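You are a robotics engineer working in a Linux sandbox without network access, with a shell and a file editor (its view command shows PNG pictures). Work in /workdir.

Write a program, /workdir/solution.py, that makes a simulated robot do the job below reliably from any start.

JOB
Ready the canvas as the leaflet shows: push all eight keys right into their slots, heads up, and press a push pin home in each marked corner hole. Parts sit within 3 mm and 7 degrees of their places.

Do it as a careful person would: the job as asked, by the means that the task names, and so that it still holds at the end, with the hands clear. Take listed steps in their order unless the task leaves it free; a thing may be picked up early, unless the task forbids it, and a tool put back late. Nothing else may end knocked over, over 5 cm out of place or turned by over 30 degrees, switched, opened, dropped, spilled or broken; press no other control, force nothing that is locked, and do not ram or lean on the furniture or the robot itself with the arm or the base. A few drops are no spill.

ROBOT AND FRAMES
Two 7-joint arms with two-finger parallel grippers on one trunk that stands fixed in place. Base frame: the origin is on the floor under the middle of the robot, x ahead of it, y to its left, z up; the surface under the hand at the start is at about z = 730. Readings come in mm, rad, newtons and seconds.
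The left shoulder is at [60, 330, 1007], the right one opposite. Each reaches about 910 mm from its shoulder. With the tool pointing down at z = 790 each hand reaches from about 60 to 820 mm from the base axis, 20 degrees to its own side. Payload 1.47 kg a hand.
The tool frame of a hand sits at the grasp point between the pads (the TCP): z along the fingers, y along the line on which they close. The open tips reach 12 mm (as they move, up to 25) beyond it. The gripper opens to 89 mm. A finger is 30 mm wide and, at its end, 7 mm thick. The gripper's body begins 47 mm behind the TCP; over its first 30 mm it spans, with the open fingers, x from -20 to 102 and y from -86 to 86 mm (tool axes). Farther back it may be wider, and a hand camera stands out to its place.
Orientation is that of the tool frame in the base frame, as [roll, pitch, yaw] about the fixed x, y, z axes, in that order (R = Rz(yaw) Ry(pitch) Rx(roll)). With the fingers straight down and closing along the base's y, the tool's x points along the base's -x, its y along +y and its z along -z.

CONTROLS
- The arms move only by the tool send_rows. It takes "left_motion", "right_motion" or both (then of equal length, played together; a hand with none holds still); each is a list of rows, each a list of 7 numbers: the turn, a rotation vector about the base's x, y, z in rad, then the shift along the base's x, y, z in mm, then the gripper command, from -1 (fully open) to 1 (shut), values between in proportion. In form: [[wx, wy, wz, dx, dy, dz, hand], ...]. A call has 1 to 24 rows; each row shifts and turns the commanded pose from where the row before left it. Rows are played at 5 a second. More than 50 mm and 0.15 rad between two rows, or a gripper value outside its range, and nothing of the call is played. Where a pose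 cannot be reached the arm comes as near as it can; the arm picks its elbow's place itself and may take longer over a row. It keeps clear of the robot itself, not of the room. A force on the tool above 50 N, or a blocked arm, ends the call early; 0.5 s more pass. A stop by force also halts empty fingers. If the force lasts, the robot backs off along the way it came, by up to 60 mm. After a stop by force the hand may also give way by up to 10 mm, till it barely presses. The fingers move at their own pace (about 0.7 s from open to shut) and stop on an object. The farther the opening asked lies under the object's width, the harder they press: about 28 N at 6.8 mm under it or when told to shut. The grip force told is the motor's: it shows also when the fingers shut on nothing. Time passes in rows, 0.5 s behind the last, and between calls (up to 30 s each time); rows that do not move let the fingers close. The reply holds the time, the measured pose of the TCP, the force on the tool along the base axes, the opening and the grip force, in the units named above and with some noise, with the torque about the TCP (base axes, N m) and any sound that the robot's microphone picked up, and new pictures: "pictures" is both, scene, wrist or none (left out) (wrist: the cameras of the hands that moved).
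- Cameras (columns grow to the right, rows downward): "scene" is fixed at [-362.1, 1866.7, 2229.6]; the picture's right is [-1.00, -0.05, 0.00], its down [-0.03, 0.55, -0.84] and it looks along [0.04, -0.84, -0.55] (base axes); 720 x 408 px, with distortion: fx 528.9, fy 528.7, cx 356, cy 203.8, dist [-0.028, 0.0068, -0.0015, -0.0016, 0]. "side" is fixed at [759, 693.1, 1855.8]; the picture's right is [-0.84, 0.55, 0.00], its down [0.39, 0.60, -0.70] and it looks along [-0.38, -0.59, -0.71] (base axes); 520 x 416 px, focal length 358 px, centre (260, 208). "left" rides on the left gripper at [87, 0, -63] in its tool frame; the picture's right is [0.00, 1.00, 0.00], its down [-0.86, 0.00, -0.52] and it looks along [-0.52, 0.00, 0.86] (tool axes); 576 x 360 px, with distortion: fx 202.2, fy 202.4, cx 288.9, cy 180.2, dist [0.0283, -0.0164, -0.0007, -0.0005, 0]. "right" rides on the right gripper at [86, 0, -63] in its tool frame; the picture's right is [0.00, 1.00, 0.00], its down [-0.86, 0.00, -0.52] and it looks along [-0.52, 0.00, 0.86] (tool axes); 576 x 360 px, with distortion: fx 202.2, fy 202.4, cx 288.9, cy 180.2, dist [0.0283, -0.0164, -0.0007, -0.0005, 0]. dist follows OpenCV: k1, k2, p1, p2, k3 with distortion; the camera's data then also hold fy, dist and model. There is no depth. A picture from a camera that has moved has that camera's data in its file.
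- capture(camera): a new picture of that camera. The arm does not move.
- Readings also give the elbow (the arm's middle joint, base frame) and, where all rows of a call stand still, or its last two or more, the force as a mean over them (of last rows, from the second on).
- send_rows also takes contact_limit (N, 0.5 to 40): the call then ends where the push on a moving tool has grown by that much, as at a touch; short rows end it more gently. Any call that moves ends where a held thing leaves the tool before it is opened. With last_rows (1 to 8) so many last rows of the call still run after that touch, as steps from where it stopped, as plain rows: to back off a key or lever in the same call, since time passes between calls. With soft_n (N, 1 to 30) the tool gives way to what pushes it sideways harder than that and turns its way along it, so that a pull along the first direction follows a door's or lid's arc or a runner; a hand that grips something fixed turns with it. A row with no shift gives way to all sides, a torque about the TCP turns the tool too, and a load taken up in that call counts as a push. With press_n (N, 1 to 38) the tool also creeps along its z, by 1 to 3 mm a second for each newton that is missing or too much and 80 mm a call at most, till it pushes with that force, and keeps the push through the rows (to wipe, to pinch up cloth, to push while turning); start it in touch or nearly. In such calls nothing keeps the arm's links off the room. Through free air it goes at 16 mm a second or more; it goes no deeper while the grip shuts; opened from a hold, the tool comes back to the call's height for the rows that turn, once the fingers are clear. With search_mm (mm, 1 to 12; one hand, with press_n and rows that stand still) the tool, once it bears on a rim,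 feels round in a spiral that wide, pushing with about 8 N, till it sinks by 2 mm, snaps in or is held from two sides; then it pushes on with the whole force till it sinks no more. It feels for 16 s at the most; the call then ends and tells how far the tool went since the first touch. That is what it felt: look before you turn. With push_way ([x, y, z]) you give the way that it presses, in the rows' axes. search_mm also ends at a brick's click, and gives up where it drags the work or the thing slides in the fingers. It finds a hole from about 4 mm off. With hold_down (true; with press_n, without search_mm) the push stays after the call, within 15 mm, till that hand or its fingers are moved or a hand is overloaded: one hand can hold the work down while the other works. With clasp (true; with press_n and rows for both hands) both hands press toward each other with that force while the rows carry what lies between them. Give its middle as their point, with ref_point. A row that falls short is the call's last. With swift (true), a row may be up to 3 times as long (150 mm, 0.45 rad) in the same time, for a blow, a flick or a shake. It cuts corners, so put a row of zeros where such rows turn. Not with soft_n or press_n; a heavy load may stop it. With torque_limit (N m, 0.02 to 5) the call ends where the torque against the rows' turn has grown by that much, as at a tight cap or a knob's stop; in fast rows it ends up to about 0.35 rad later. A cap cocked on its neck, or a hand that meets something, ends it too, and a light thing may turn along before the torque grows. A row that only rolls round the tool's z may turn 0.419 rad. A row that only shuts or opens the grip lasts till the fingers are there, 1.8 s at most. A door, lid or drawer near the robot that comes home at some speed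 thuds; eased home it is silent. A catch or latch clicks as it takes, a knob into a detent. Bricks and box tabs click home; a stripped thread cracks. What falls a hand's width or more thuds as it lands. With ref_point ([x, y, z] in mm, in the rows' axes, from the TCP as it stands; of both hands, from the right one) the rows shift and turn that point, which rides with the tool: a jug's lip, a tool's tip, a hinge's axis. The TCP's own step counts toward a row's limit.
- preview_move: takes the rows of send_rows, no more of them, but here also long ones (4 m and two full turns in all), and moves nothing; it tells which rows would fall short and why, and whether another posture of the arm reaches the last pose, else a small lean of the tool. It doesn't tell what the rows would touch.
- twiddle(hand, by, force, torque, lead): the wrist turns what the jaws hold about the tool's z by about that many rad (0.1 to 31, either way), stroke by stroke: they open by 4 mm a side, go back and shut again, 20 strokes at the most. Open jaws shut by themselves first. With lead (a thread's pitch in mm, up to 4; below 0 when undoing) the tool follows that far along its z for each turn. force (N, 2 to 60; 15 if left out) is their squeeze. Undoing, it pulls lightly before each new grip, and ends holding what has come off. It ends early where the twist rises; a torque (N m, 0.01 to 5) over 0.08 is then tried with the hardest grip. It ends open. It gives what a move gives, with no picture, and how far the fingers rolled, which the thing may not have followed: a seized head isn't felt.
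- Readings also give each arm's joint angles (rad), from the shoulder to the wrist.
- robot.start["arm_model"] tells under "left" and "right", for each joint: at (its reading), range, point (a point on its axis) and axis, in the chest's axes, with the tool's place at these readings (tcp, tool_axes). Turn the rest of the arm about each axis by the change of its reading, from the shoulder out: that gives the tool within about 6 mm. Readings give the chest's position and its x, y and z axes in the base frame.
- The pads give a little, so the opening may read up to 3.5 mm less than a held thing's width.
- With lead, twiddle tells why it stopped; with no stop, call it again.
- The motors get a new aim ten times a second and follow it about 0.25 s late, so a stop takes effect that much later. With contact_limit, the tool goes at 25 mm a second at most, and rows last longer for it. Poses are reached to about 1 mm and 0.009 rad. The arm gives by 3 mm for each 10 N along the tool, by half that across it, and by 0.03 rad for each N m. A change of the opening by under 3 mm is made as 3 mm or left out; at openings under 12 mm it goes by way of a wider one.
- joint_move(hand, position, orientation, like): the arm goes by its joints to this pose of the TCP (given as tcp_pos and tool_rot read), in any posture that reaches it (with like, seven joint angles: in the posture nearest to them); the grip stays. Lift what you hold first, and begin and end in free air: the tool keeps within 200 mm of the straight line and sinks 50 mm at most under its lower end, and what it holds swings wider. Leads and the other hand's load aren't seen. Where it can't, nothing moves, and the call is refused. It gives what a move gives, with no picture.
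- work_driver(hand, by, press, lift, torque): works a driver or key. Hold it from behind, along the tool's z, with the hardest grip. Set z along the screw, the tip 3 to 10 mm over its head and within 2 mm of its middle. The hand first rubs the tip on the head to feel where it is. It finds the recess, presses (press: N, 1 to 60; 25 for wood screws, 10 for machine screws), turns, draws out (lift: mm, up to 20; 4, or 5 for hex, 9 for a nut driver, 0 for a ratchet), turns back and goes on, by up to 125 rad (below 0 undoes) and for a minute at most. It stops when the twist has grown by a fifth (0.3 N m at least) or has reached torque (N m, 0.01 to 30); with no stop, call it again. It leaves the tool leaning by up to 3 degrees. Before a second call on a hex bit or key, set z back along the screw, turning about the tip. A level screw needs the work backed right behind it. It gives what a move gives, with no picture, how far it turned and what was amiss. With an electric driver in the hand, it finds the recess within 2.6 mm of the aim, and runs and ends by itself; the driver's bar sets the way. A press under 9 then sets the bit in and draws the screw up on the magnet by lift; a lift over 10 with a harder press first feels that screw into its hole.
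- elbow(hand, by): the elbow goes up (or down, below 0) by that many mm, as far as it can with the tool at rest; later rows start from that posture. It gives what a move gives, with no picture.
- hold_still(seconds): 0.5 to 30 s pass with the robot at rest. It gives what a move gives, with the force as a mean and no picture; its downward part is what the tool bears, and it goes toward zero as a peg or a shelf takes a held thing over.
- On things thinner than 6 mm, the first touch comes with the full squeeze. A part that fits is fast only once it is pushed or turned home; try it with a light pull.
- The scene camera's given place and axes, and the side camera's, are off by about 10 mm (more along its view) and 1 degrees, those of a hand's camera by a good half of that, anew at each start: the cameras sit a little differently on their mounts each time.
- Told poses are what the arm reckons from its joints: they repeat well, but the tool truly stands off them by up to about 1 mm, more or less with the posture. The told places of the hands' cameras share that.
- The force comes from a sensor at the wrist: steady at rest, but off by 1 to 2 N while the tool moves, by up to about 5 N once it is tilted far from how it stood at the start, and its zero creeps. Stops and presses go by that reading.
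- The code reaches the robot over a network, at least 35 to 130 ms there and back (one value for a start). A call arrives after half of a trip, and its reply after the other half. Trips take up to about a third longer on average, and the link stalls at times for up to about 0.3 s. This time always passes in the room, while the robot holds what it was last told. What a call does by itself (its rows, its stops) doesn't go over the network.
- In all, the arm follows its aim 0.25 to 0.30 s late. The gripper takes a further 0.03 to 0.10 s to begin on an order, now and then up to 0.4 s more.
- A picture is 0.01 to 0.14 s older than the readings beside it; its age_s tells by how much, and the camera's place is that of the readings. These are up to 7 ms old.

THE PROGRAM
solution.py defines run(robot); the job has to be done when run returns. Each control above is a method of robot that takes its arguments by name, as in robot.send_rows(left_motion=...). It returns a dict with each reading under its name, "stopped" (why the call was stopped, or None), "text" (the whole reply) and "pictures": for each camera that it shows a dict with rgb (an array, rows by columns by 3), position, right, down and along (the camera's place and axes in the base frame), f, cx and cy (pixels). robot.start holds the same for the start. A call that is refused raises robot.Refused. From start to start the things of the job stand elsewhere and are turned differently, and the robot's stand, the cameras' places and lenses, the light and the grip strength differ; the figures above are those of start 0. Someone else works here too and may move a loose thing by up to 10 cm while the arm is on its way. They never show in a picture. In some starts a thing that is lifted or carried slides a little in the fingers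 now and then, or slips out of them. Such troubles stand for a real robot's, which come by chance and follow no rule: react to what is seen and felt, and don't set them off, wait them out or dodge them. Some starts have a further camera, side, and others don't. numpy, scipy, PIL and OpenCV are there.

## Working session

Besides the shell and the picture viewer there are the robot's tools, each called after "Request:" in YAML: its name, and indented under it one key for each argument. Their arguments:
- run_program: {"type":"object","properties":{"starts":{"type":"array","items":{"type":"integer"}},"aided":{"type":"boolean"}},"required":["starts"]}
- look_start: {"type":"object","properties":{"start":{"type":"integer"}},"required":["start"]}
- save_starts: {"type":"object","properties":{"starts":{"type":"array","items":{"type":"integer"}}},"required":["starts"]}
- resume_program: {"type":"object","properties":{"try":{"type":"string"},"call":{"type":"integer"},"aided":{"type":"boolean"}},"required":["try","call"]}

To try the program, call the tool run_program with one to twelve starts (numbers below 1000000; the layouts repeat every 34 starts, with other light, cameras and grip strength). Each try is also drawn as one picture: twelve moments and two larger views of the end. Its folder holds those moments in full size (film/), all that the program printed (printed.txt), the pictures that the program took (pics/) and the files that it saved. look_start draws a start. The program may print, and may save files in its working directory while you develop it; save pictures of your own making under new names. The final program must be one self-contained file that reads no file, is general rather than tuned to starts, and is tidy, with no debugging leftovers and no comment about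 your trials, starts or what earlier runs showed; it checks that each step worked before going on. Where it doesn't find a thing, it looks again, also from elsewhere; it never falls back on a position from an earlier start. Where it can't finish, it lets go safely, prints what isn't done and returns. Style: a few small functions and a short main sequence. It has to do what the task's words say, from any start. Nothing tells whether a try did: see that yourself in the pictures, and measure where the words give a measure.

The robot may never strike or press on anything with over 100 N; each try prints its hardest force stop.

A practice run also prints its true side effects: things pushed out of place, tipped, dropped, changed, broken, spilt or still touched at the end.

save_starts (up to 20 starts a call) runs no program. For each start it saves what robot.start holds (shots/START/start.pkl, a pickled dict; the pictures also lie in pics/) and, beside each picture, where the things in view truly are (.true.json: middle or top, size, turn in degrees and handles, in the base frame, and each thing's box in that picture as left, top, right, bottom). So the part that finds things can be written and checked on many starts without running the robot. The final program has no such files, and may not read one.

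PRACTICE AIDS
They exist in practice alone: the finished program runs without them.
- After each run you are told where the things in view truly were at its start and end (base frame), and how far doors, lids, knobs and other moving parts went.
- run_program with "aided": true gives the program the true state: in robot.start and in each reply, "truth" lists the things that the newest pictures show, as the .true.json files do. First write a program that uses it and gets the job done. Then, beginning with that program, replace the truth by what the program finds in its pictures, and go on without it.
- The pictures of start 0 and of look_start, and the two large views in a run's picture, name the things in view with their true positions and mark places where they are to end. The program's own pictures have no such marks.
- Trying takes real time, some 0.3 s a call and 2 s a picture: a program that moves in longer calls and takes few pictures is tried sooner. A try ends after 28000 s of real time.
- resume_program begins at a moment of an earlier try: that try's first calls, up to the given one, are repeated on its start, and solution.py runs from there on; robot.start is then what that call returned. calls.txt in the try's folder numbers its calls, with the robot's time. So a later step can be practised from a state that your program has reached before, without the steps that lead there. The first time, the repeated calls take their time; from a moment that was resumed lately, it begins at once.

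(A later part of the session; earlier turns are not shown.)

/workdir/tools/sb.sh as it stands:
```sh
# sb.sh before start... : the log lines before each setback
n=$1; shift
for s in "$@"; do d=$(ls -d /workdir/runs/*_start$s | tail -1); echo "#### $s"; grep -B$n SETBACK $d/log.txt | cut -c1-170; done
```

Request:
run_program:
  starts: [39,41,45,54,59,60,62,65]

```text
start 39: the program ran to its end; ended at 862 s after 619 calls; force stops 0; side effects: none; picture: runs/015_start39/film.png
truly, at the start (base frame, mm): canvas key middle [451.0, 233.0, 748.0], turned -94.0 degrees; canvas key middle [451.0, -193.0, 748.0], turned 93.0 degrees; canvas key middle [499.0, 253.0, 748.0], turned 78.0 degrees; canvas key middle [504.0, -193.0, 748.0], turned 88.0 degrees; canvas key middle [561.0, 233.0, 748.0], turned -94.0 degrees; canvas key middle [561.0, -193.0, 748.0], turned 93.0 degrees; canvas key middle [614.0, 233.0, 748.0], turned -85.0 degrees; canvas key middle [614.0, -193.0, 748.0], turned 88.0 degrees; push pin middle [407.0, 219.0, 751.0], turned 147.0 degrees; push pin middle [425.0, 50.0, 764.0], turned -90.0 degrees; push pin middle [425.0, -10.0, 764.0], turned -90.0 degrees; push pin middle [425.0, -65.0, 764.0], turned -90.0 degrees; deep canvas middle [580.0, 20.0, 759.0], turned -90.0 degrees; canvas parts board middle [550.0, 20.0, 743.0], turned -90.0 degrees
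truly, at the end (base frame, mm): canvas key middle [638.0, 103.0, 763.0], turned 0.0 degrees; canvas key middle [638.0, -65.0, 763.0], turned 0.0 degrees; canvas key middle [521.0, 103.0, 763.0], turned 180.0 degrees; canvas key middle [521.0, -64.0, 763.0], turned -179.0 degrees; canvas key middle [521.0, -65.0, 769.0], turned -90.0 degrees; canvas key middle [521.0, 103.0, 769.0], turned 90.0 degrees; canvas key middle [637.0, -65.0, 769.0], turned -90.0 degrees; canvas key middle [638.0, 103.0, 769.0], turned 90.0 degrees; push pin middle [493.0, -93.0, 785.0], turned -174.0 degrees; push pin middle [666.0, 131.0, 785.0], turned -144.0 degrees; push pin middle [493.0, 131.0, 785.0], turned -100.0 degrees; push pin middle [666.0, -93.0, 785.0], turned -121.0 degrees; purple poured coaster middle [615.0, -705.0, 734.0], turned -86.0 degrees
Looking again: the grip on a key failed.
Looking again: the key has slipped too far.

start 41: the program ran to its end; ended at 709 s after 493 calls; force stops 0; side effects: none; picture: runs/015_start41/film.png
truly, at the start (base frame, mm): canvas key middle [351.0, 183.0, 748.0], turned -94.0 degrees; canvas key middle [351.0, -243.0, 748.0], turned 93.0 degrees; canvas key middle [404.0, 183.0, 748.0], turned -85.0 degrees; canvas key middle [404.0, -243.0, 748.0], turned 88.0 degrees; canvas key middle [461.0, 183.0, 748.0], turned -94.0 degrees; canvas key middle [461.0, -243.0, 748.0], turned 93.0 degrees; canvas key middle [514.0, 183.0, 748.0], turned -85.0 degrees; canvas key middle [514.0, -243.0, 748.0], turned 88.0 degrees; push pin middle [293.0, 83.0, 751.0], turned -149.0 degrees; push pin middle [325.0, 0.0, 764.0], turned -90.0 degrees; push pin middle [325.0, -60.0, 764.0], turned -90.0 degrees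; push pin middle [273.0, -128.0, 743.0], turned 132.0 degrees; deep canvas middle [480.0, -30.0, 759.0], turned -90.0 degrees; canvas parts board middle [450.0, -30.0, 743.0], turned -90.0 degrees; canvas leaflet middle [755.0, -161.0, 863.0], turned -97.0 degrees
truly, at the end (base frame, mm): canvas key middle [538.0, 54.0, 763.0], turned 1.0 degrees; canvas key middle [421.0, 54.0, 763.0], turned 180.0 degrees; canvas key middle [421.0, -113.0, 763.0], turned -180.0 degrees; canvas key middle [537.0, -114.0, 769.0], turned -90.0 degrees; canvas key middle [538.0, 54.0, 769.0], turned 90.0 degrees; canvas key middle [420.0, -114.0, 769.0], turned -90.0 degrees; canvas key middle [421.0, 54.0, 769.0], turned 90.0 degrees; push pin middle [393.0, -142.0, 785.0], turned 83.0 degrees; push pin middle [566.0, 82.0, 785.0], turned -65.0 degrees; push pin middle [393.0, 82.0, 785.0], turned -68.0 degrees; push pin middle [566.0, -142.0, 785.0], turned 139.0 degrees; purple poured coaster middle [515.0, -755.0, 734.0], turned -86.0 degrees
truly, parts that move: teal mailer front wall turns from 90 (shut) to 0 (open) degrees: 0 at the start, 0 to 0 on the way, 0 at the end

start 45: the program ran to its end; ended at 990 s after 702 calls; force stops 0; side effects: none; picture: runs/015_start45/film.png
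truly, at the start (base frame, mm): canvas key middle [451.0, 283.0, 748.0], turned -94.0 degrees; canvas key middle [451.0, -143.0, 748.0], turned 93.0 degrees; canvas key middle [504.0, 283.0, 748.0], turned -85.0 degrees; canvas key middle [504.0, -143.0, 748.0], turned 88.0 degrees; canvas key middle [561.0, 283.0, 748.0], turned -94.0 degrees; canvas key middle [561.0, -143.0, 748.0], turned 93.0 degrees; canvas key middle [614.0, 283.0, 748.0], turned -85.0 degrees; canvas key middle [614.0, -143.0, 748.0], turned 88.0 degrees; push pin middle [409.0, 189.0, 751.0], turned -134.0 degrees; push pin middle [425.0, 100.0, 764.0], turned -90.0 degrees; push pin middle [425.0, 40.0, 764.0], turned -90.0 degrees; push pin middle [395.0, -51.0, 751.0], turned 150.0 degrees; deep canvas middle [580.0, 70.0, 759.0], turned -90.0 degrees; canvas parts board middle [550.0, 70.0, 743.0], turned -90.0 degrees
truly, at the end (base frame, mm): canvas key middle [638.0, 153.0, 763.0], turned 0.0 degrees; canvas key middle [638.0, -15.0, 763.0], turned 0.0 degrees; canvas key middle [523.0, 152.0, 763.0], turned 179.0 degrees; canvas key middle [521.0, -14.0, 763.0], turned -179.0 degrees; canvas key middle [637.0, -15.0, 769.0], turned -90.0 degrees; canvas key middle [639.0, 153.0, 769.0], turned 90.0 degrees; canvas key middle [521.0, -15.0, 769.0], turned -90.0 degrees; canvas key middle [521.0, 153.0, 769.0], turned 90.0 degrees; push pin middle [666.0, -43.0, 785.0], turned 163.0 degrees; push pin middle [666.0, 181.0, 785.0], turned -63.0 degrees; push pin middle [493.0, 181.0, 785.0], turned -115.0 degrees; push pin middle [493.0, -43.0, 785.0], turned -112.0 degrees; purple poured coaster middle [615.0, -655.0, 734.0], turned -86.0 degrees
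Looking again: the key does not go in.

start 54: the program ran to its end; ended at 654 s after 477 calls; force stops 0; side effects: none; picture: runs/015_start54/film.png
truly, at the start (base frame, mm): canvas key middle [351.0, 233.0, 748.0], turned -94.0 degrees; canvas key middle [351.0, -193.0, 748.0], turned 93.0 degrees; canvas key middle [409.0, 251.0, 748.0], turned 98.0 degrees; canvas key middle [404.0, -193.0, 748.0], turned 88.0 degrees; canvas key middle [461.0, 233.0, 748.0], turned -94.0 degrees; canvas key middle [461.0, -193.0, 748.0], turned 93.0 degrees; canvas key middle [514.0, 233.0, 748.0], turned -85.0 degrees; canvas key middle [520.0, -196.0, 748.0], turned 34.0 degrees; push pin middle [325.0, 105.0, 764.0], turned -90.0 degrees; push pin middle [325.0, 50.0, 764.0], turned -90.0 degrees; push pin middle [325.0, -10.0, 764.0], turned -90.0 degrees; push pin middle [274.0, -148.0, 743.0], turned 170.0 degrees; deep canvas middle [480.0, 20.0, 759.0], turned -90.0 degrees; canvas parts board middle [450.0, 20.0, 743.0], turned -90.0 degrees; canvas leaflet middle [763.0, -41.0, 863.0], turned -85.0 degrees
truly, at the end (base frame, mm): canvas key middle [538.0, 104.0, 763.0], turned 0.0 degrees; canvas key middle [536.0, -65.0, 763.0], turned 0.0 degrees; canvas key middle [421.0, 104.0, 763.0], turned -180.0 degrees; canvas key middle [421.0, -64.0, 763.0], turned -180.0 degrees; canvas key middle [538.0, -64.0, 769.0], turned -90.0 degrees; canvas key middle [538.0, 104.0, 769.0], turned 90.0 degrees; canvas key middle [421.0, -64.0, 769.0], turned -90.0 degrees; canvas key middle [421.0, 104.0, 769.0], turned 91.0 degrees; push pin middle [566.0, 132.0, 785.0], turned -61.0 degrees; push pin middle [393.0, 132.0, 785.0], turned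 -75.0 degrees; push pin middle [566.0, -92.0, 785.0], turned -106.0 degrees; push pin middle [393.0, -92.0, 785.0], turned 168.0 degrees; purple poured coaster middle [515.0, -705.0, 734.0], turned -86.0 degrees; yellow poured coaster middle [675.0, -715.0, 734.0], turned -97.0 degrees

start 59: the program ran to its end; ended at 972 s after 709 calls; force stops 0; side effects: none; picture: runs/015_start59/film.png
truly, at the start (base frame, mm): canvas key middle [464.0, 199.0, 748.0], turned 150.0 degrees; canvas key middle [501.0, -243.0, 748.0], turned 93.0 degrees; canvas key middle [554.0, 183.0, 748.0], turned -85.0 degrees; canvas key middle [554.0, -243.0, 748.0], turned 88.0 degrees; canvas key middle [611.0, 183.0, 748.0], turned -94.0 degrees; canvas key middle [611.0, -243.0, 748.0], turned 93.0 degrees; canvas key middle [664.0, 183.0, 748.0], turned -85.0 degrees; canvas key middle [664.0, -243.0, 748.0], turned 88.0 degrees; push pin middle [449.0, 88.0, 751.0], turned 31.0 degrees; push pin middle [475.0, 0.0, 764.0], turned -90.0 degrees; push pin middle [475.0, -60.0, 764.0], turned -90.0 degrees; push pin middle [457.0, -192.0, 751.0], turned 144.0 degrees; deep canvas middle [630.0, -30.0, 759.0], turned -90.0 degrees; canvas parts board middle [600.0, -30.0, 743.0], turned -90.0 degrees
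truly, at the end (base frame, mm): canvas key middle [573.0, 53.0, 763.0], turned 180.0 degrees; canvas key middle [573.0, -115.0, 763.0], turned -179.0 degrees; canvas key middle [689.0, 53.0, 763.0], turned 0.0 degrees; canvas key middle [689.0, -116.0, 763.0], turned 0.0 degrees; canvas key middle [573.0, -115.0, 769.0], turned -90.0 degrees; canvas key middle [573.0, 53.0, 769.0], turned 90.0 degrees; canvas key middle [539.0, 175.0, 748.0], turned -91.0 degrees; canvas key middle [690.0, 53.0, 769.0], turned 90.0 degrees; push pin middle [450.0, 88.0, 751.0], turned 31.0 degrees; push pin middle [475.0, 0.0, 764.0], turned -90.0 degrees; push pin middle [475.0, -60.0, 764.0], turned -90.0 degrees; push pin middle [457.0, -192.0, 751.0], turned 144.0 degrees
Looking again: the grip on a key failed.
Looking again: the key does not go in.
Looking again: the right hand fell short.
Looking again: the right hand fell short.
Looking again: the right hand fell short.
Looking again: the right hand fell short.
Looking again: the right hand fell short.
Not done: the key in the upper far right slot.
Not done: the pin in the far left hole.
Not done: the pin in the near left hole.
Not done: the pin in the far right hole.
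Not done: the pin in the near right hole.

start 60: the program ran to its end; ended at 962 s after 689 calls; force stops 0; side effects: none; picture: runs/015_start60/film.png
truly, at the start (base frame, mm): canvas key middle [501.0, 233.0, 748.0], turned -94.0 degrees; canvas key middle [478.0, -198.0, 748.0], turned 149.0 degrees; canvas key middle [554.0, 233.0, 748.0], turned -85.0 degrees; canvas key middle [555.0, -193.0, 748.0], turned 88.0 degrees; canvas key middle [611.0, 233.0, 748.0], turned -94.0 degrees; canvas key middle [611.0, -193.0, 748.0], turned 93.0 degrees; canvas key middle [664.0, 233.0, 748.0], turned -85.0 degrees; canvas key middle [665.0, -193.0, 748.0], turned 88.0 degrees; push pin middle [488.0, 136.0, 751.0], turned 18.0 degrees; push pin middle [475.0, 50.0, 764.0], turned -90.0 degrees; push pin middle [475.0, -10.0, 764.0], turned -90.0 degrees; push pin middle [484.0, -119.0, 751.0], turned -129.0 degrees; canvas parts board middle [600.0, 20.0, 743.0], turned -90.0 degrees; deep canvas middle [630.0, 20.0, 759.0], turned -90.0 degrees
truly, at the end (base frame, mm): canvas key middle [688.0, 104.0, 763.0], turned 0.0 degrees; canvas key middle [688.0, -65.0, 763.0], turned 0.0 degrees; canvas key middle [571.0, 103.0, 763.0], turned 180.0 degrees; canvas key middle [572.0, -64.0, 763.0], turned -179.0 degrees; canvas key middle [572.0, -65.0, 769.0], turned -90.0 degrees; canvas key middle [688.0, 103.0, 769.0], turned 89.0 degrees; canvas key middle [689.0, -64.0, 769.0], turned -89.0 degrees; canvas key middle [571.0, 103.0, 769.0], turned 90.0 degrees; push pin middle [544.0, -93.0, 785.0], turned -169.0 degrees; push pin middle [716.0, 132.0, 785.0], turned -47.0 degrees; push pin middle [543.0, 131.0, 785.0], turned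 -135.0 degrees; push pin middle [717.0, -92.0, 785.0], turned -91.0 degrees; purple poured coaster middle [665.0, -705.0, 734.0], turned -86.0 degrees
Looking again: the right hand was stopped on its way.
Looking again: the right hand was held up.

start 62: the program ran to its end; ended at 1083 s after 768 calls; force stops 0; side effects: none; picture: runs/015_start62/film.png
truly, at the start (base frame, mm): canvas key middle [551.0, 233.0, 748.0], turned -94.0 degrees; canvas key middle [551.0, -193.0, 748.0], turned 93.0 degrees; canvas key middle [604.0, 233.0, 748.0], turned -85.0 degrees; canvas key middle [604.0, -193.0, 748.0], turned 88.0 degrees; canvas key middle [661.0, 233.0, 748.0], turned -94.0 degrees; canvas key middle [661.0, -193.0, 748.0], turned 93.0 degrees; canvas key middle [714.0, 233.0, 748.0], turned -85.0 degrees; canvas key middle [714.0, -193.0, 748.0], turned 88.0 degrees; push pin middle [531.0, 140.0, 751.0], turned -127.0 degrees; push pin middle [525.0, 50.0, 764.0], turned -90.0 degrees; push pin middle [525.0, -10.0, 764.0], turned -90.0 degrees; push pin middle [544.0, -83.0, 752.0], turned 159.0 degrees
truly, at the end (base frame, mm): canvas key middle [738.0, 104.0, 763.0], turned 0.0 degrees; canvas key middle [621.0, -64.0, 763.0], turned 180.0 degrees; canvas key middle [621.0, 104.0, 763.0], turned -180.0 degrees; canvas key middle [738.0, -64.0, 763.0], turned 0.0 degrees; canvas key middle [620.0, -64.0, 769.0], turned -90.0 degrees; canvas key middle [738.0, 104.0, 769.0], turned 90.0 degrees; canvas key middle [737.0, -64.0, 769.0], turned -89.0 degrees; canvas key middle [621.0, 103.0, 769.0], turned 90.0 degrees; push pin middle [766.0, -92.0, 785.0], turned 131.0 degrees; push pin middle [766.0, 132.0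, 785.0], turned -110.0 degrees; push pin middle [593.0, 132.0, 785.0], turned -97.0 degrees; push pin middle [593.0, -93.0, 785.0], turned -72.0 degrees
Looking again: the grip on a key failed.
Looking again: no key can be taken to the upper near right slot.
Looking again: no pin can be taken to the near right hole.
Looking again: no pin can be taken to the near right hole.
Looking again: no pin can be taken to the near right hole.

start 65: the program ran to its end; ended at 1040 s after 750 calls; force stops 0; side effects: none; picture: runs/015_start65/film.png
truly, at the start (base frame, mm): canvas key middle [551.0, 133.0, 748.0], turned -94.0 degrees; canvas key middle [551.0, -293.0, 748.0], turned 93.0 degrees; canvas key middle [604.0, 133.0, 748.0], turned -85.0 degrees; canvas key middle [604.0, -293.0, 748.0], turned 88.0 degrees; canvas key middle [661.0, 133.0, 748.0], turned -94.0 degrees; canvas key middle [661.0, -293.0, 748.0], turned 93.0 degrees; canvas key middle [714.0, 133.0, 748.0], turned -85.0 degrees; canvas key middle [714.0, -293.0, 748.0], turned 88.0 degrees; push pin middle [503.0, 90.0, 752.0], turned 164.0 degrees; push pin middle [525.0, -50.0, 764.0], turned -90.0 degrees; push pin middle [525.0, -110.0, 764.0], turned -90.0 degrees; push pin middle [474.0, -167.0, 743.0], turned 123.0 degrees; canvas parts board middle [650.0, -80.0, 743.0], turned -90.0 degrees; deep canvas middle [680.0, -80.0, 759.0], turned -90.0 degrees
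truly, at the end (base frame, mm): canvas key middle [738.0, 4.0, 763.0], turned 0.0 degrees; canvas key middle [738.0, -165.0, 763.0], turned 0.0 degrees; canvas key middle [622.0, 3.0, 763.0], turned 180.0 degrees; canvas key middle [621.0, -164.0, 763.0], turned -180.0 degrees; canvas key middle [738.0, -164.0, 769.0], turned -91.0 degrees; canvas key middle [738.0, 3.0, 769.0], turned 89.0 degrees; canvas key middle [621.0, -164.0, 769.0], turned -91.0 degrees; canvas key middle [622.0, 4.0, 769.0], turned 90.0 degrees; push pin middle [593.0, -192.0, 785.0], turned 149.0 degrees; push pin middle [767.0, 31.0, 785.0], turned -96.0 degrees; push pin middle [594.0, 32.0, 785.0], turned -42.0 degrees; push pin middle [766.0, -193.0, 785.0], turned -148.0 degrees
Looking again: the pin in the far left hole is not home.
Looking again: there is no pin in the far left hole.
Looking again: the right hand was held up.
```

```bash
cd /workdir; python3 tools/ins.py key '015*' 0.6 | cut -c1-330; python3 tools/ins.py pin '015*' 0.6 | cut -c1-250; grep -h -A2 " met " runs/015*/log.txt | grep -v "^--" | cut -c7-110 | paste - - - | sed 's/  */ /g' | awk '{print}' | sed 's/met \[[^]]*\]/met/; s/back \[[^]]*\]/back/' | grep -v "pressed[^b]*snap" 
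```

```text
45 158 r 0@180 0.0 w8.0 c0.82 L1.00[-0.0 0.1 0.0 -0.1 -0.0 -0.1] T18.8 T-1.0
45 275 r 10@180 0.2 w8.0 c0.89 L0.98[-0.0 1.3 0.1 0.9 -0.0 0.1] T24.7 T19.7 T19.4 T20.9 T17.7 P17.7 U17.9 T18.3 T20.7 L0.92[0.0 -0.2 0.0 0.0 0.0 -0.0] T25.1 T21.6 T19.5 T18.8 T18.3 T18.8 T18.5 L0.92[-0.0 -0.5 0.0 0.0 0.0 0.0] T24.7 T20.7 T18.0 P16.6 U17.1 T18.1 T17.3 P17.5 U17.8 T17.1 P17.1 U17.2 T19.8
54 83 l 0@180 0.0 w8.1 c0.89 L1.00[0.2 0.8 -0.1 0.6 0.0 1.4] T18.6 T-1.1
59 307 r 30@180 0.5 w7.9 c0.94 L0.57[-0.2 -0.8 0.2 0.3 0.0 0.9] T-1.8
59 375 l 30@180 0.5 w7.9 c0.93 L0.71[0.1 -0.5 -0.2 1.9 0.0 1.3] T11.2 P11.2 U11.0 T11.2 P11.2 U10.7 T19.1 T10.7 P10.4 U10.1 T11.5 P11.7 U11.7 T10.0 P10.0 U10.1 T8.0 P8.5 U8.7 L0.73[0.9 1.0 -0.6 -1.5 -0.1 1.6] T11.6 P11.8 U12.4 T11.2 P11.5 U11.1 T20.7 T20.4 T20.2 T20.0 T19.8 L0.75[-0.3 -1.6 0.3 1.0 0.0 -0.8] T9.0 P9.0 U9.1 T20.7 
60 308 r 30@180 0.5 w7.9 c0.87 L0.67[0.1 -0.5 -0.1 0.7 -0.0 0.5] T19.5 T1.1 P2.0 U1.9
62 306 r 30@180 0.5 w8.1 c0.88 L0.59[-0.0 -1.0 0.0 1.3 -0.0 1.1] T0.1
65 345 r 30@180 0.5 w8.1 c0.93 L0.59[0.1 -0.7 0.0 -0.6 -0.1 0.7] T-1.9
39 588 l 10@165 0.2 w17.6 c0.91 L0.97[2.6 0.0 0.8 0.2 -0.1 -0.2] T12.3 T12.1 T7.9 P4.9 U4.8
39 692 r 10@-165 0.2 w17.6 c0.82 L0.96[-0.2 -0.6 -0.1 -1.2 0.1 -0.7] T12.7 T11.8 T6.2 P4.7 U4.9
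39 752 l 60@180 0.9 w17.9 c0.81 L0.97[-2.3 -0.4 -3.1 0.9 0.1 0.6] T11.3 T7.5 P5.2 U5.2
45 777 l 70@-165 0.9 w17.6 c0.73 L0.93[-0.0 3.2 -0.8 -1.2 0.0 -0.3] T14.5 T7.1 P5.7 U5.7
60 525 l 10@165 0.2 w17.5 c0.89 L0.99[1.4 -0.2 0.6 0.0 -0.1 0.3] T11.8 T11.9 T12.0 T11.9 T8.0 P5.1 U5.1
60 726 r 80@-105 1.0 w17.5 c0.84 L0.91[-1.1 -0.9 2.6 -0.3 -0.1 0.4] T11.9 T12.1 T11.9 T11.9 T7.0 P5.5 U5.5
60 853 l 70@180 0.9 w17.5 c0.77 L1.00[-0.6 1.6 -1.2 -1.5 0.0 -0.9] T12.9 T7.8 P5.0 U5.0
62 680 l 70@105 0.9 w18.1 c0.86 L1.00[-2.5 1.5 -4.8 -0.9 0.3 -0.4] T11.8 T7.7 P4.9 U4.9
65 739 l 10@150 0.2 w17.6 c0.97 L0.70[-1.1 0.0 -0.4 -0.0 0.1 -0.8] T11.6 T11.6 T7.6 P4.6 U4.7
met [ 0.31 -0.25 5.76] [-1.3, -0.4, 1.0] STOP 	pressed [3.52 5.2 4.39] [ 3.41 -3.24 4.35] [-3.0, 1.5, 32.2] 	back [-2.69 1.67 0.66] [-0.9, -0.6, 0.6] ['heard: snap']
met [ 0.75 -0.97 0.69] [-0.9, -0.4, 1.4] STOP 	pressed [ 3.88 3.26 -0.58] [ 1.75 -2.77 -0.62] [-3.5, 1.9, 31.7] 	back [-3.16 2.33 0.09] [0.9, -1.6, 3.5] 
met [-0.58 2.21 -0.13] [0.2, -1.9, 0.5] STOP 	pressed [2.52 1.09 1.05] [-1.18 3.21 1.27] [-0.3, -9.2, 2.0] 	back [ 0.42 0.91 -0.43] [0.1, 0.3, 1.5] 
met [0.35 0.7 5.12] [0.1, -0.4, 1.2] STOP 	pressed [0.87 6.07 3.96] [4.05 1. 3.91] [-1.9, 0.7, 32.5] 	back [-1.75 0.4 2.83] [0.1, 0.0, 0.4] ['heard: snap']
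met [ 1.21 -0.15 -0.19] [0.6, -0.1, 0.9] STOP 	pressed [ 1.6 1.56 -0.87] [ 0.71 -0.45 -0.89] [-1.9, 0.4, 31.9] 	back [-4.99 -0.15 0.02] [0.3, -1.1, 1.7] 
met [-0.37 -0.22 6.42] [0.1, -0.3, 1.0] STOP 	pressed [-2.72 5.3 4.26] [4.05 1.25 4.23] [-0.7, -1.9, 32.0] 	back [-2.17 -1.71 3.62] [0.1, -0.6, 0.3] ['heard: snap']
met [-0.22 0.41 0.99] [0.1, -0.6, 1.2] STOP 	pressed [-0.55 0.43 0.4 ] [-0.52 0.31 0.39] [-1.2, -2.3, 30.9] 	back [-5.65 -2.95 1.38] [0.2, -0.2, 1.3] 
met [ 0.15 -0.31 5.02] [0.3, -0.5, 0.5] STOP 	pressed [0.15 5.4 3.96] [ 2.85 -2.01 3.92] [-1.0, 0.4, 32.0] 	back [-1.24 0.29 1.92] [0.4, -0.9, 0.0] ['heard: snap']
met [0.12 0.24 0.71] [0.2, -0.5, 0.6] STOP 	pressed [0.25 1.02 0.03] [-0.48 0.04 0.01] [-0.8, 1.1, 31.5] 	back [-4.98 2.54 0.6 ] [1.5, -1.1, 2.4] 
met [ 0.66 -0.34 5.87] [-0.5, 0.7, 0.2] STOP 	pressed [1.42 7.08 4.22] [3.95 3.26 4.17] [-3.4, 0.1, 32.4] 	back [-2.35 -1.04 0.67] [1.0, 0.1, 1.5] ['heard: snap']
met [-0.11 0.47 1.8 ] [-0.6, -0.1, 0.3] STOP 	pressed [-2.33 0.86 0.82] [-0.41 1.97 0.8 ] [-3.2, -1.0, 32.1] 	back [-4.61 -0.94 1.5 ] [1.8, 1.0, 3.5] 
met [ 0.43 -0.84 4.13] [-1.0, 1.4, 0.9] STOP 	pressed [-1.67 7.18 3.4 ] [ 4.02 -2.64 3.32] [-2.3, 1.4, 2.7] STOP ['stops so far: 1']	back [ 4.4 -2.45 29.72] [-0.8, 1.2, 0.1] ['stops so far: 1']
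met [ 0.36 -0.06 4.09] [-0.7, 1.2, 1.0] STOP ['stops so far: 1']	pressed [-1.42 6.07 3.64] [ 3.35 -2.16 3.58] [-2.2, 1.4, 2.6] STOP ['stops so far: 2']	back [ 3.23 -1.96 29.58] [-0.7, 1.2, 0.1] ['stops so far: 2']
met [ 0.63 -0. -0.09] [-1.0, -0.6, -0.6] STOP ['stops so far: 2']	pressed [ 0.67 -0.7 1.72] [0.44 1.2 1.81] [-2.2, -8.7, 1.4] ['stops so far: 2']	back [-2.35 -3.2 1.93] [-0.9, 0.3, -0.7] ['stops so far: 2']
met [ 0.31 -0.12 5.88] [-1.1, 0.5, 1.4] STOP ['stops so far: 2']	pressed [2.13 5.41 5.11] [ 3.4 -1.43 5.06] [-1.9, 1.8, 31.1] ['stops so far: 2']	back [-2.91 1.7 0.79] [0.8, -0.4, 3.4] ['heard: snap', 'stops so far: 2']
met [0.77 0.03 5.54] [-1.6, 0.5, -0.6] STOP ['stops so far: 2']	pressed [-1.05 4. 4.58] [ 2.26 -0.17 4.54] [-4.7, 0.3, 31.3] ['stops so far: 2']	back [-4.05 0.32 1.36] [-2.0, 0.6, -0.9] ['heard: snap', 'stops so far: 2']
met [ 0.65 -0.21 0.73] [-2.0, 0.7, -0.6] STOP ['stops so far: 2']	pressed [-0.45 2.78 -0.12] [ 0.65 -0.41 -0.17] [-4.8, 0.7, 32.3] ['stops so far: 2']	back [-3.65 -0.52 0.75] [1.2, 0.9, 2.8] ['stops so far: 2']
```

```bash
cd /workdir; sed -n '/does not go in/,$p' runs/015_start59/log.txt | grep -v "survey\|canvas 0" | head -60 | cut -c1-190
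```

```text
  563 SETBACK the key does not go in
  564 PLAN left key None [ 44. -31.  77.] lean 31@179 camz 0.5 w 38 r 625 -> [-103.  235.   -4.] lean 31@179 camz 0.5 w 19 r 361 risk 0.0
  575 laid [ 0.16  0.28 -1.18] [-0.4, -0.5, 0.9]
  627 gaps 0.75/43/86 -0.75/46/44 1.0/47/95 -1.25/53/71 -0.25/69/72 -0.25/41/59 None/2/56 None/8/75 None/1/47 None/-0/34 None/-0/28 None/-0/28 loose ppppkk
  627 == upper far right slot
  627    no goal [ 48. -55.  17.] lean 30@180 camz 0.5 w 40 r 647  short: row 19, 20 (row 19: joint 1 at its end (1 is at the shoulder); short by 13.0 mm and 0.0 rad; another p
  640 PLAN right key 8 [-101.  235.   -4.] lean 28@-180 camz 0.5 w -57 r 641 -> [ 48. -55.  17.] lean 30@180 camz 0.5 w -26 r 552 risk 4.2
  647 SETBACK the right hand fell short
  688 gaps 0.75/38/93 -1.0/47/66 0.5/52/76 -0.5/55/59 -0.25/65/54 -0.25/39/74 None/4/59 None/6/43 None/-0/10 None/0/40 None/-0/49 None/-0/23 loose ppppkk
  688 == upper far right slot
  688    no goal [ 48. -55.  17.] lean 30@180 camz 0.5 w 40 r 647  short: row 18, 19 (row 18: joint 1 at its end (1 is at the shoulder); short by 12.0 mm and 0.0 rad; another p
  700 PLAN right key 8 [-102.  235.   -4.] lean 31@179 camz 0.5 w -58 r 638 -> [ 48. -55.  17.] lean 30@180 camz 0.5 w -26 r 552 risk 4.2
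  706 SETBACK the right hand fell short
  749 gaps 1.0/34/47 -0.25/43/35 1.25/48/102 -1.25/54/73 -0.5/65/70 -0.25/45/65 None/7/68 None/4/78 None/2/15 None/-0/65 None/-0/27 None/-2/34 loose ppppkk
  749 == upper far right slot
  749    no goal [ 48. -55.  17.] lean 30@180 camz 0.5 w 40 r 647  short: row 17, 18 (row 17: joint 1 at its end (1 is at the shoulder); short by 12.0 mm and 0.0 rad; another p
  760 PLAN right key 8 [-102.  235.   -4.] lean 30@179 camz 0.5 w -58 r 638 -> [ 48. -55.  17.] lean 30@180 camz 0.5 w -26 r 552 risk 4.2
  767 SETBACK the right hand fell short
  809 gaps 0.5/42/110 -0.25/47/62 0.75/57/58 -1.25/50/44 -0.5/75/84 0.0/37/60 None/7/66 None/4/50 None/0/27 None/0/70 None/-0/26 None/-0/28 loose ppppkk
  809 == upper far right slot
  809    no goal [ 48. -55.  17.] lean 30@180 camz 0.5 w 40 r 647  short: row 18, 19 (row 18: joint 1 at its end (1 is at the shoulder); short by 13.0 mm and 0.0 rad; another p
  820 PLAN right key 8 [-101.  235.   -4.] lean 29@179 camz 0.5 w -57 r 641 -> [ 48. -55.  17.] lean 30@180 camz 0.5 w -26 r 552 risk 4.2
  828 SETBACK the right hand fell short
  868 gaps 0.0/38/62 -0.25/45/43 0.5/54/86 -0.5/54/44 -0.25/64/86 0.0/39/72 None/6/78 None/10/54 None/0/13 None/-0/42 None/-0/63 None/0/27 loose ppppkk
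  868 == upper far right slot
  868    no goal [ 48. -55.  17.] lean 30@180 camz 0.5 w 40 r 647  short: row 17, 18 (row 17: joint 1 at its end (1 is at the shoulder); short by 12.0 mm and 0.0 rad; another p
  880 PLAN right key 8 [-102.  235.   -4.] lean 29@179 camz 0.5 w -57 r 641 -> [ 48. -55.  17.] lean 30@180 camz 0.5 w -26 r 552 risk 4.2
  887 SETBACK the right hand fell short
  930 gaps 0.5/42/72 0.25/42/40 1.0/47/78 -1.25/51/73 -0.5/63/69 -0.25/34/41 None/6/41 None/5/73 None/1/55 None/-0/13 None/1/8 None/0/35 loose ppppkk
  930 == upper near right slot
  930 PLAN left key 8 [-17. 243.  -3.] lean 22@175 camz 0.4 w 9 r 476 -> [-57. -55.  19.] lean 20@180 camz 0.3 w 44 r 598 risk 3.4
  939 v89 refit key 0.86 [-0.21  0.01  0.28]
  946 gripped 7.9 [-0.2   0.43  0.71] [-0.8, 0.1, 4.7]
  953 load 1.00 rot [ 0.37 -0.08 -0.29] mid [-1.75 -0.02 -0.01] 100 100 100
  962 touch [-0.57  0.4  -0.71] [-1.4, 0.8, -1.7] 7.9 STOP 
```

```bash
cd /workdir; grep -A9 " 375 PLAN" runs/015_start59/log.txt | cut -c1-150;  grep -B14 -A9 " 275 PLAN" runs/015_start45/log.txt | cut -c1-150; grep -h "gaps" runs/015_start45/log.txt runs/015_start54/log.txt | cut -c1-170;  grep -B3 -A12 "stops so far: 1" runs/015_start65/log.txt | grep -v survey | cut -c1-170 | tail -22;  bash tools/sb.sh 4 39 60 62 | grep -v survey
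```

```text
  375 PLAN left key 8 [ 22. 242.  -5.] lean 31@-176 camz 0.5 w 20 r 483 -> [ 48. -55.  17.] lean 30@180 camz 0.5 w 40 r 645 risk 4.2
  381 v37 refit key 0.97 [-0.51  0.05  0.24]
  388 gripped 7.9 [ 0.15  0.83 -0.5 ] [-0.4, -0.8, 0.4]
  395 v38 canvas 0.93 [0.13 0.66 0.56] 0.08
  395 load 0.71 rot [ 0.1  -0.45 -0.16] mid [1.89 0.01 1.3 ] 70 71 71
  404 touch [-11.16   2.55  -0.45] [-3.3, -0.6, -2.2] 7.9  
  405 press [-11.16   2.65  -0.45] [-3.1, -0.5, -2.1] 7.9  
  406 unload [-10.98   2.31  -0.78] [-1.1, -1.1, -0.3] 7.9  
  414 touch [-11.16   2.02   0.18] [-0.4, -0.9, 0.4] 7.9  
  414 press [-11.23   2.02   0.28] [-0.3, -0.8, 0.7] 7.9  
  176 load 1.00 rot [-0.03  0.13  0.04] mid [-0.12 -0.   -0.05] 100 100 100
  184 touch [-18.76  -0.16   1.32] [1.4, 0.4, -0.3] 8.0 STOP 
  190 touch [0.99 0.47 0.28] [1.6, -1.3, -0.2] 8.0  
  234 survey right 0.97 [579.53  69.74 776.72] -0.19
  234 survey left 0.94 [580.52  69.68 777.46] 0.02
  234 gaps 0.25/43/58 0.75/50/64 1.25/43/72 -1.5/54/59 None/4/63 None/6/79 None/6/65 None/7/68 None/-0/41 None/0/33 None/-0/26 None/0/23 loose ppppkkk
  234 == upper far left slot
  234 PLAN left key 8 [ -28. -243.   -6.] lean 31@-177 camz 0.5 w 57 r 628 -> [48. 55. 17.] lean 30@180 camz 0.5 w 25 r 489 risk 4.2
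  243 v24 refit key 1.00 [-0.66 -0.54 -0.04]
  250 gripped 8.0 [-0.1   0.35  0.47] [0.8, 0.0, 2.7]
  257 v25 canvas 0.95 [ 0.52 -0.    0.27] 0.06
  257 load 0.60 rot [ 0.05 -1.97 -0.02] mid [ 1.03 -0.    0.93] 60 60 17
  266 touch [ 1.36  0.11 -0.72] [-0.6, -3.1, -2.3] 8.0  
  270 == upper near left slot
  275 PLAN right key 8 [  39. -242.   -5.] lean 10@-180 camz 0.2 w -19 r 538 -> [-54.  55.  18.] lean 10@180 camz 0.2 w -47 r 622 risk 2.7
  280 v26 refit key 1.00 [-0.23  0.83  0.18]
  286 gripped 8.0 [-0.61  0.06 -0.26] [-1.1, 0.5, 2.5]
  294 v27 canvas 0.89 [0.1  1.38 0.88] 0.01
  294 load 0.98 rot [-0.04  1.26  0.14] mid [ 0.94 -0.03  0.13] 98 98 98
  303 touch [-24.73 -12.34   1.81] [-0.3, 0.1, 0.0] 8.0  
  310 touch [-19.66  -9.13   1.82] [-0.4, 0.2, 0.1] 8.0  
  317 touch [-19.35  -9.14   1.53] [-1.0, 0.2, 0.4] 8.0  
  321 touch [-20.85  -1.49   0.6 ] [-0.4, -0.4, -0.2] 8.0  
  327 touch [-17.69  -8.63   0.89] [-0.6, -0.5, -0.1] 8.0  
   49 gaps None/1/57 None/1/57 None/2/61 None/-1/63 None/1/69 None/2/80 None/0/65 None/1/69 None/0/39 None/0/43 None/-0/16 None/-0/32 loose ppppkkkkkkkk
  234 gaps 0.25/43/58 0.75/50/64 1.25/43/72 -1.5/54/59 None/4/63 None/6/79 None/6/65 None/7/68 None/-0/41 None/0/33 None/-0/26 None/0/23 loose ppppkkkk
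  507 gaps 0.5/46/64 0.75/55/45 1.0/47/89 -1.25/50/60 -1.25/59/51 None/9/79 None/5/98 None/9/60 None/-0/26 None/0/36 None/-0/31 None/-1/42 loose ppppkkk
  651 gaps 0.0/43/95 0.5/51/91 0.5/46/59 -1.0/53/60 -0.25/60/72 -0.5/42/74 -0.5/67/55 -0.25/46/63 None/-0/48 None/-0/38 None/0/27 None/-0/45 loose pppp
  981 gaps 0.5/41/57 1.0/52/64 0.5/41/57 -0.5/55/50 -0.25/65/71 -0.25/44/80 0.0/58/74 -0.5/45/82 0.25/47/20 0.0/45/35 0.25/48/29 -0.25/35/41 loose 
   43 gaps None/2/54 None/0/54 None/1/56 None/1/52 None/2/73 None/1/81 None/1/72 None/1/78 None/-0/30 None/-0/28 None/1/40 None/0/29 loose ppppkkkkkkkk
  228 gaps 0.25/36/55 -1.5/47/53 2.0/41/55 -1.25/49/52 None/5/72 None/4/80 None/3/72 None/8/78 None/-0/31 None/0/29 None/0/34 None/-0/24 loose ppppkkkk
  414 gaps 0.5/36/57 -1.75/47/57 1.75/42/55 -0.75/52/49 -0.25/57/73 -0.5/39/81 -0.25/60/69 0.0/41/79 None/-0/28 None/-0/27 None/0/37 None/0/29 loose pppp
  646 gaps 0.75/37/54 -1.75/47/55 1.75/43/55 -1.0/54/49 0.0/57/74 0.0/37/83 -0.75/60/72 0.0/42/79 0.25/49/30 0.5/36/28 0.25/50/34 -0.25/35/28 loose 
  508 PLAN left pin 0 [ 86. 112.  67.] lean 32@135 camz 0.5 w -26 r 649 -> [ 86. 112.  56.] lean 32@135 camz 0.5 w -26 r 649 risk 0.0
  511 v44 canvas 0.97 [-1.07 -0.53  2.63] -0.04
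  517 met [0.14 1.17 4.14] [ 0.43 -0.84  4.13] [-1.0, 1.4, 0.9] STOP 
  520 pressed [-1.67  7.18  3.4 ] [ 4.02 -2.64  3.32] [-2.3, 1.4, 2.7] STOP ['stops so far: 1']
  522 back [-2.11  7.21 29.8 ] [ 4.4  -2.45 29.72] [-0.8, 1.2, 0.1]  ['stops so far: 1']
  523 PLAN left pin 0 [ 86. 112.  66.] lean 32@135 camz 0.5 w -26 r 649 -> [ 86. 112.  56.] lean 32@135 camz 0.5 w -26 r 649 risk 0.0
  524 v45 canvas 0.97 [-1.35 -0.97  2.49] -0.05
  530 met [-0.13  0.31  4.09] [ 0.36 -0.06  4.09] [-0.7, 1.2, 1.0] STOP ['stops so far: 1']
  534 pressed [-1.42  6.07  3.64] [ 3.35 -2.16  3.58] [-2.2, 1.4, 2.6] STOP ['stops so far: 2']
  536 back [-1.47  5.78 29.64] [ 3.23 -1.96 29.58] [-0.7, 1.2, 0.1]  ['stops so far: 2']
  537 SETBACK the pin in the far left hole is not home
  587 gaps -0.25/39/55 -0.75/56/50 0.5/49/77 -0.25/52/52 2.0/58/62 -0.5/44/65 -2.25/58/53 -2.0/40/82 7.25/41/29 None/0/35 None/0/32 None/-0/22 loose ppp
  587 == upper far left slot
  597 PLAN right key 0 [47. 36. 15.] lean 20@180 camz 0.3 w -26 r 648 -> [47. 44. 15.] lean 20@180 camz 0.3 w -27 r 652 risk 0.0
  603 v54 canvas 0.92 [-0.61  1.18  1.44] -0.06
  610 met [-0.23 -0.79 -0.11] [ 0.63 -0.   -0.09] [-1.0, -0.6, -0.6] STOP ['stops so far: 2']
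  613 pressed [ 0.67 -0.7   1.72] [0.44 1.2  1.81] [-2.2, -8.7, 1.4]  ['stops so far: 2']
  614 back [-3.46  2.13  1.92] [-2.35 -3.2   1.93] [-0.9, 0.3, -0.7]  ['stops so far: 2']
#### 39
  306 == upper far right slot
  312 PLAN left key 8 [-29. 244.  -5.] lean 31@174 camz 0.5 w 4 r 371 -> [ 48. -55.  17.] lean 30@180 camz 0.5 w 39 r 575 risk 4.2
  318 v28 refit key 1.00 [-0.01 -0.22  0.11]
  325 gripped 0.0 [-0.5   0.02 -0.79] [-0.3, 0.5, 0.2]
  325 SETBACK the grip on a key failed
--
  390 v37 refit key 0.85 [-0.05  2.88 -0.14]
  397 gripped 8.1 [-0.14 -1.79  1.44] [-1.2, -2.1, 6.4]
  404 v38 canvas 0.93 [ 0.28 -0.43  0.18] 0.03
  404 load 0.83 rot [ 0.39 22.93 -0.33] mid [-4.16  0.18 -4.15] 72 83 82
  404 SETBACK the key has slipped too far
#### 60
  153 == lower near right slot
  153 PLAN right key 8 [ -68. -242.   -7.] lean 1@0 camz -0.0 w -14 r 517 -> [-30. -76.   9.] lean 0@180 camz 0.0 w 63 r 607 risk 2.1
  156 v14 refit key 1.00 [-0.38 -0.22  0.05]
  163 gripped 7.9 [-0.57  0.54  0.28] [-0.4, 0.2, 0.2]
  169 SETBACK the right hand was stopped on its way
--
  649 back [-5.88 -2.85  8.05] [-5.17  2.11  8.03] [0.1, -0.1, 0.3]  
  650 == far right hole
  656 PLAN right pin 17.7 [-135. -157.   -7.] lean 15@-47 camz -0.2 w -77 r 501 -> [  81. -131.   29.] lean 80@-105 camz 1.0 w 77 r 611 risk 1.2
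  662 v57 refit pin 1.00 [ 0.5   0.02 -0.28]
  668 SETBACK the right hand was held up
#### 62
   85 == lower near left slot
   85 PLAN left key 8 [-70. 242.  -6.] lean 1@-17 camz -0.0 w 12 r 556 -> [-30.  76.   9.] lean 0@-0 camz 0.0 w -68 r 635 risk 2.1
   89 v10 refit key 1.00 [ 0.63  1.04 -0.11]
   96 gripped 0.0 [-0.36 -0.37  0.51] [0.0, -0.2, 0.0]
   96 SETBACK the grip on a key failed
--
  400 v38 canvas 0.93 [0.05 0.08 0.25] 0.02
  400 load 0.68 rot [-0.27 -2.5   0.22] mid [1.3  0.02 0.57] 67 68 56
  410 touch [1.97 0.05 0.26] [-0.1, 1.5, -0.4] 8.1  
  414 == upper near right slot
  414 SETBACK no key can be taken to the upper near right slot
--
  753 met [-0.79 -0.31  1.8 ] [-0.11  0.47  1.8 ] [-0.6, -0.1, 0.3] STOP 
  756 pressed [-2.33  0.86  0.82] [-0.41  1.97  0.8 ] [-3.2, -1.0, 32.1]  
  758 back [ 1.08 -4.82  1.5 ] [-4.61 -0.94  1.5 ] [1.8, 1.0, 3.5]  
  760 == near right hole
  760 SETBACK no pin can be taken to the near right hole
  811 gaps 0.5/43/113 -0.75/49/51 0.5/48/87 -0.75/49/69 -0.25/74/80 0.25/41/65 -0.25/60/58 -0.5/37/66 0.25/52/61 0.25/48/34 0.0/52/30 None/-0/46 loose p
  811 == near right hole
  811 SETBACK no pin can be taken to the near right hole
  870 gaps 0.5/41/101 -1.25/49/61 0.5/47/96 -0.5/54/60 -0.75/82/84 -0.25/44/86 -0.25/70/75 -0.25/42/55 0.25/55/25 -0.25/43/50 0.0/51/54 None/-0/39 loose p
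  870 == near right hole
  870 SETBACK no pin can be taken to the near right hole
```

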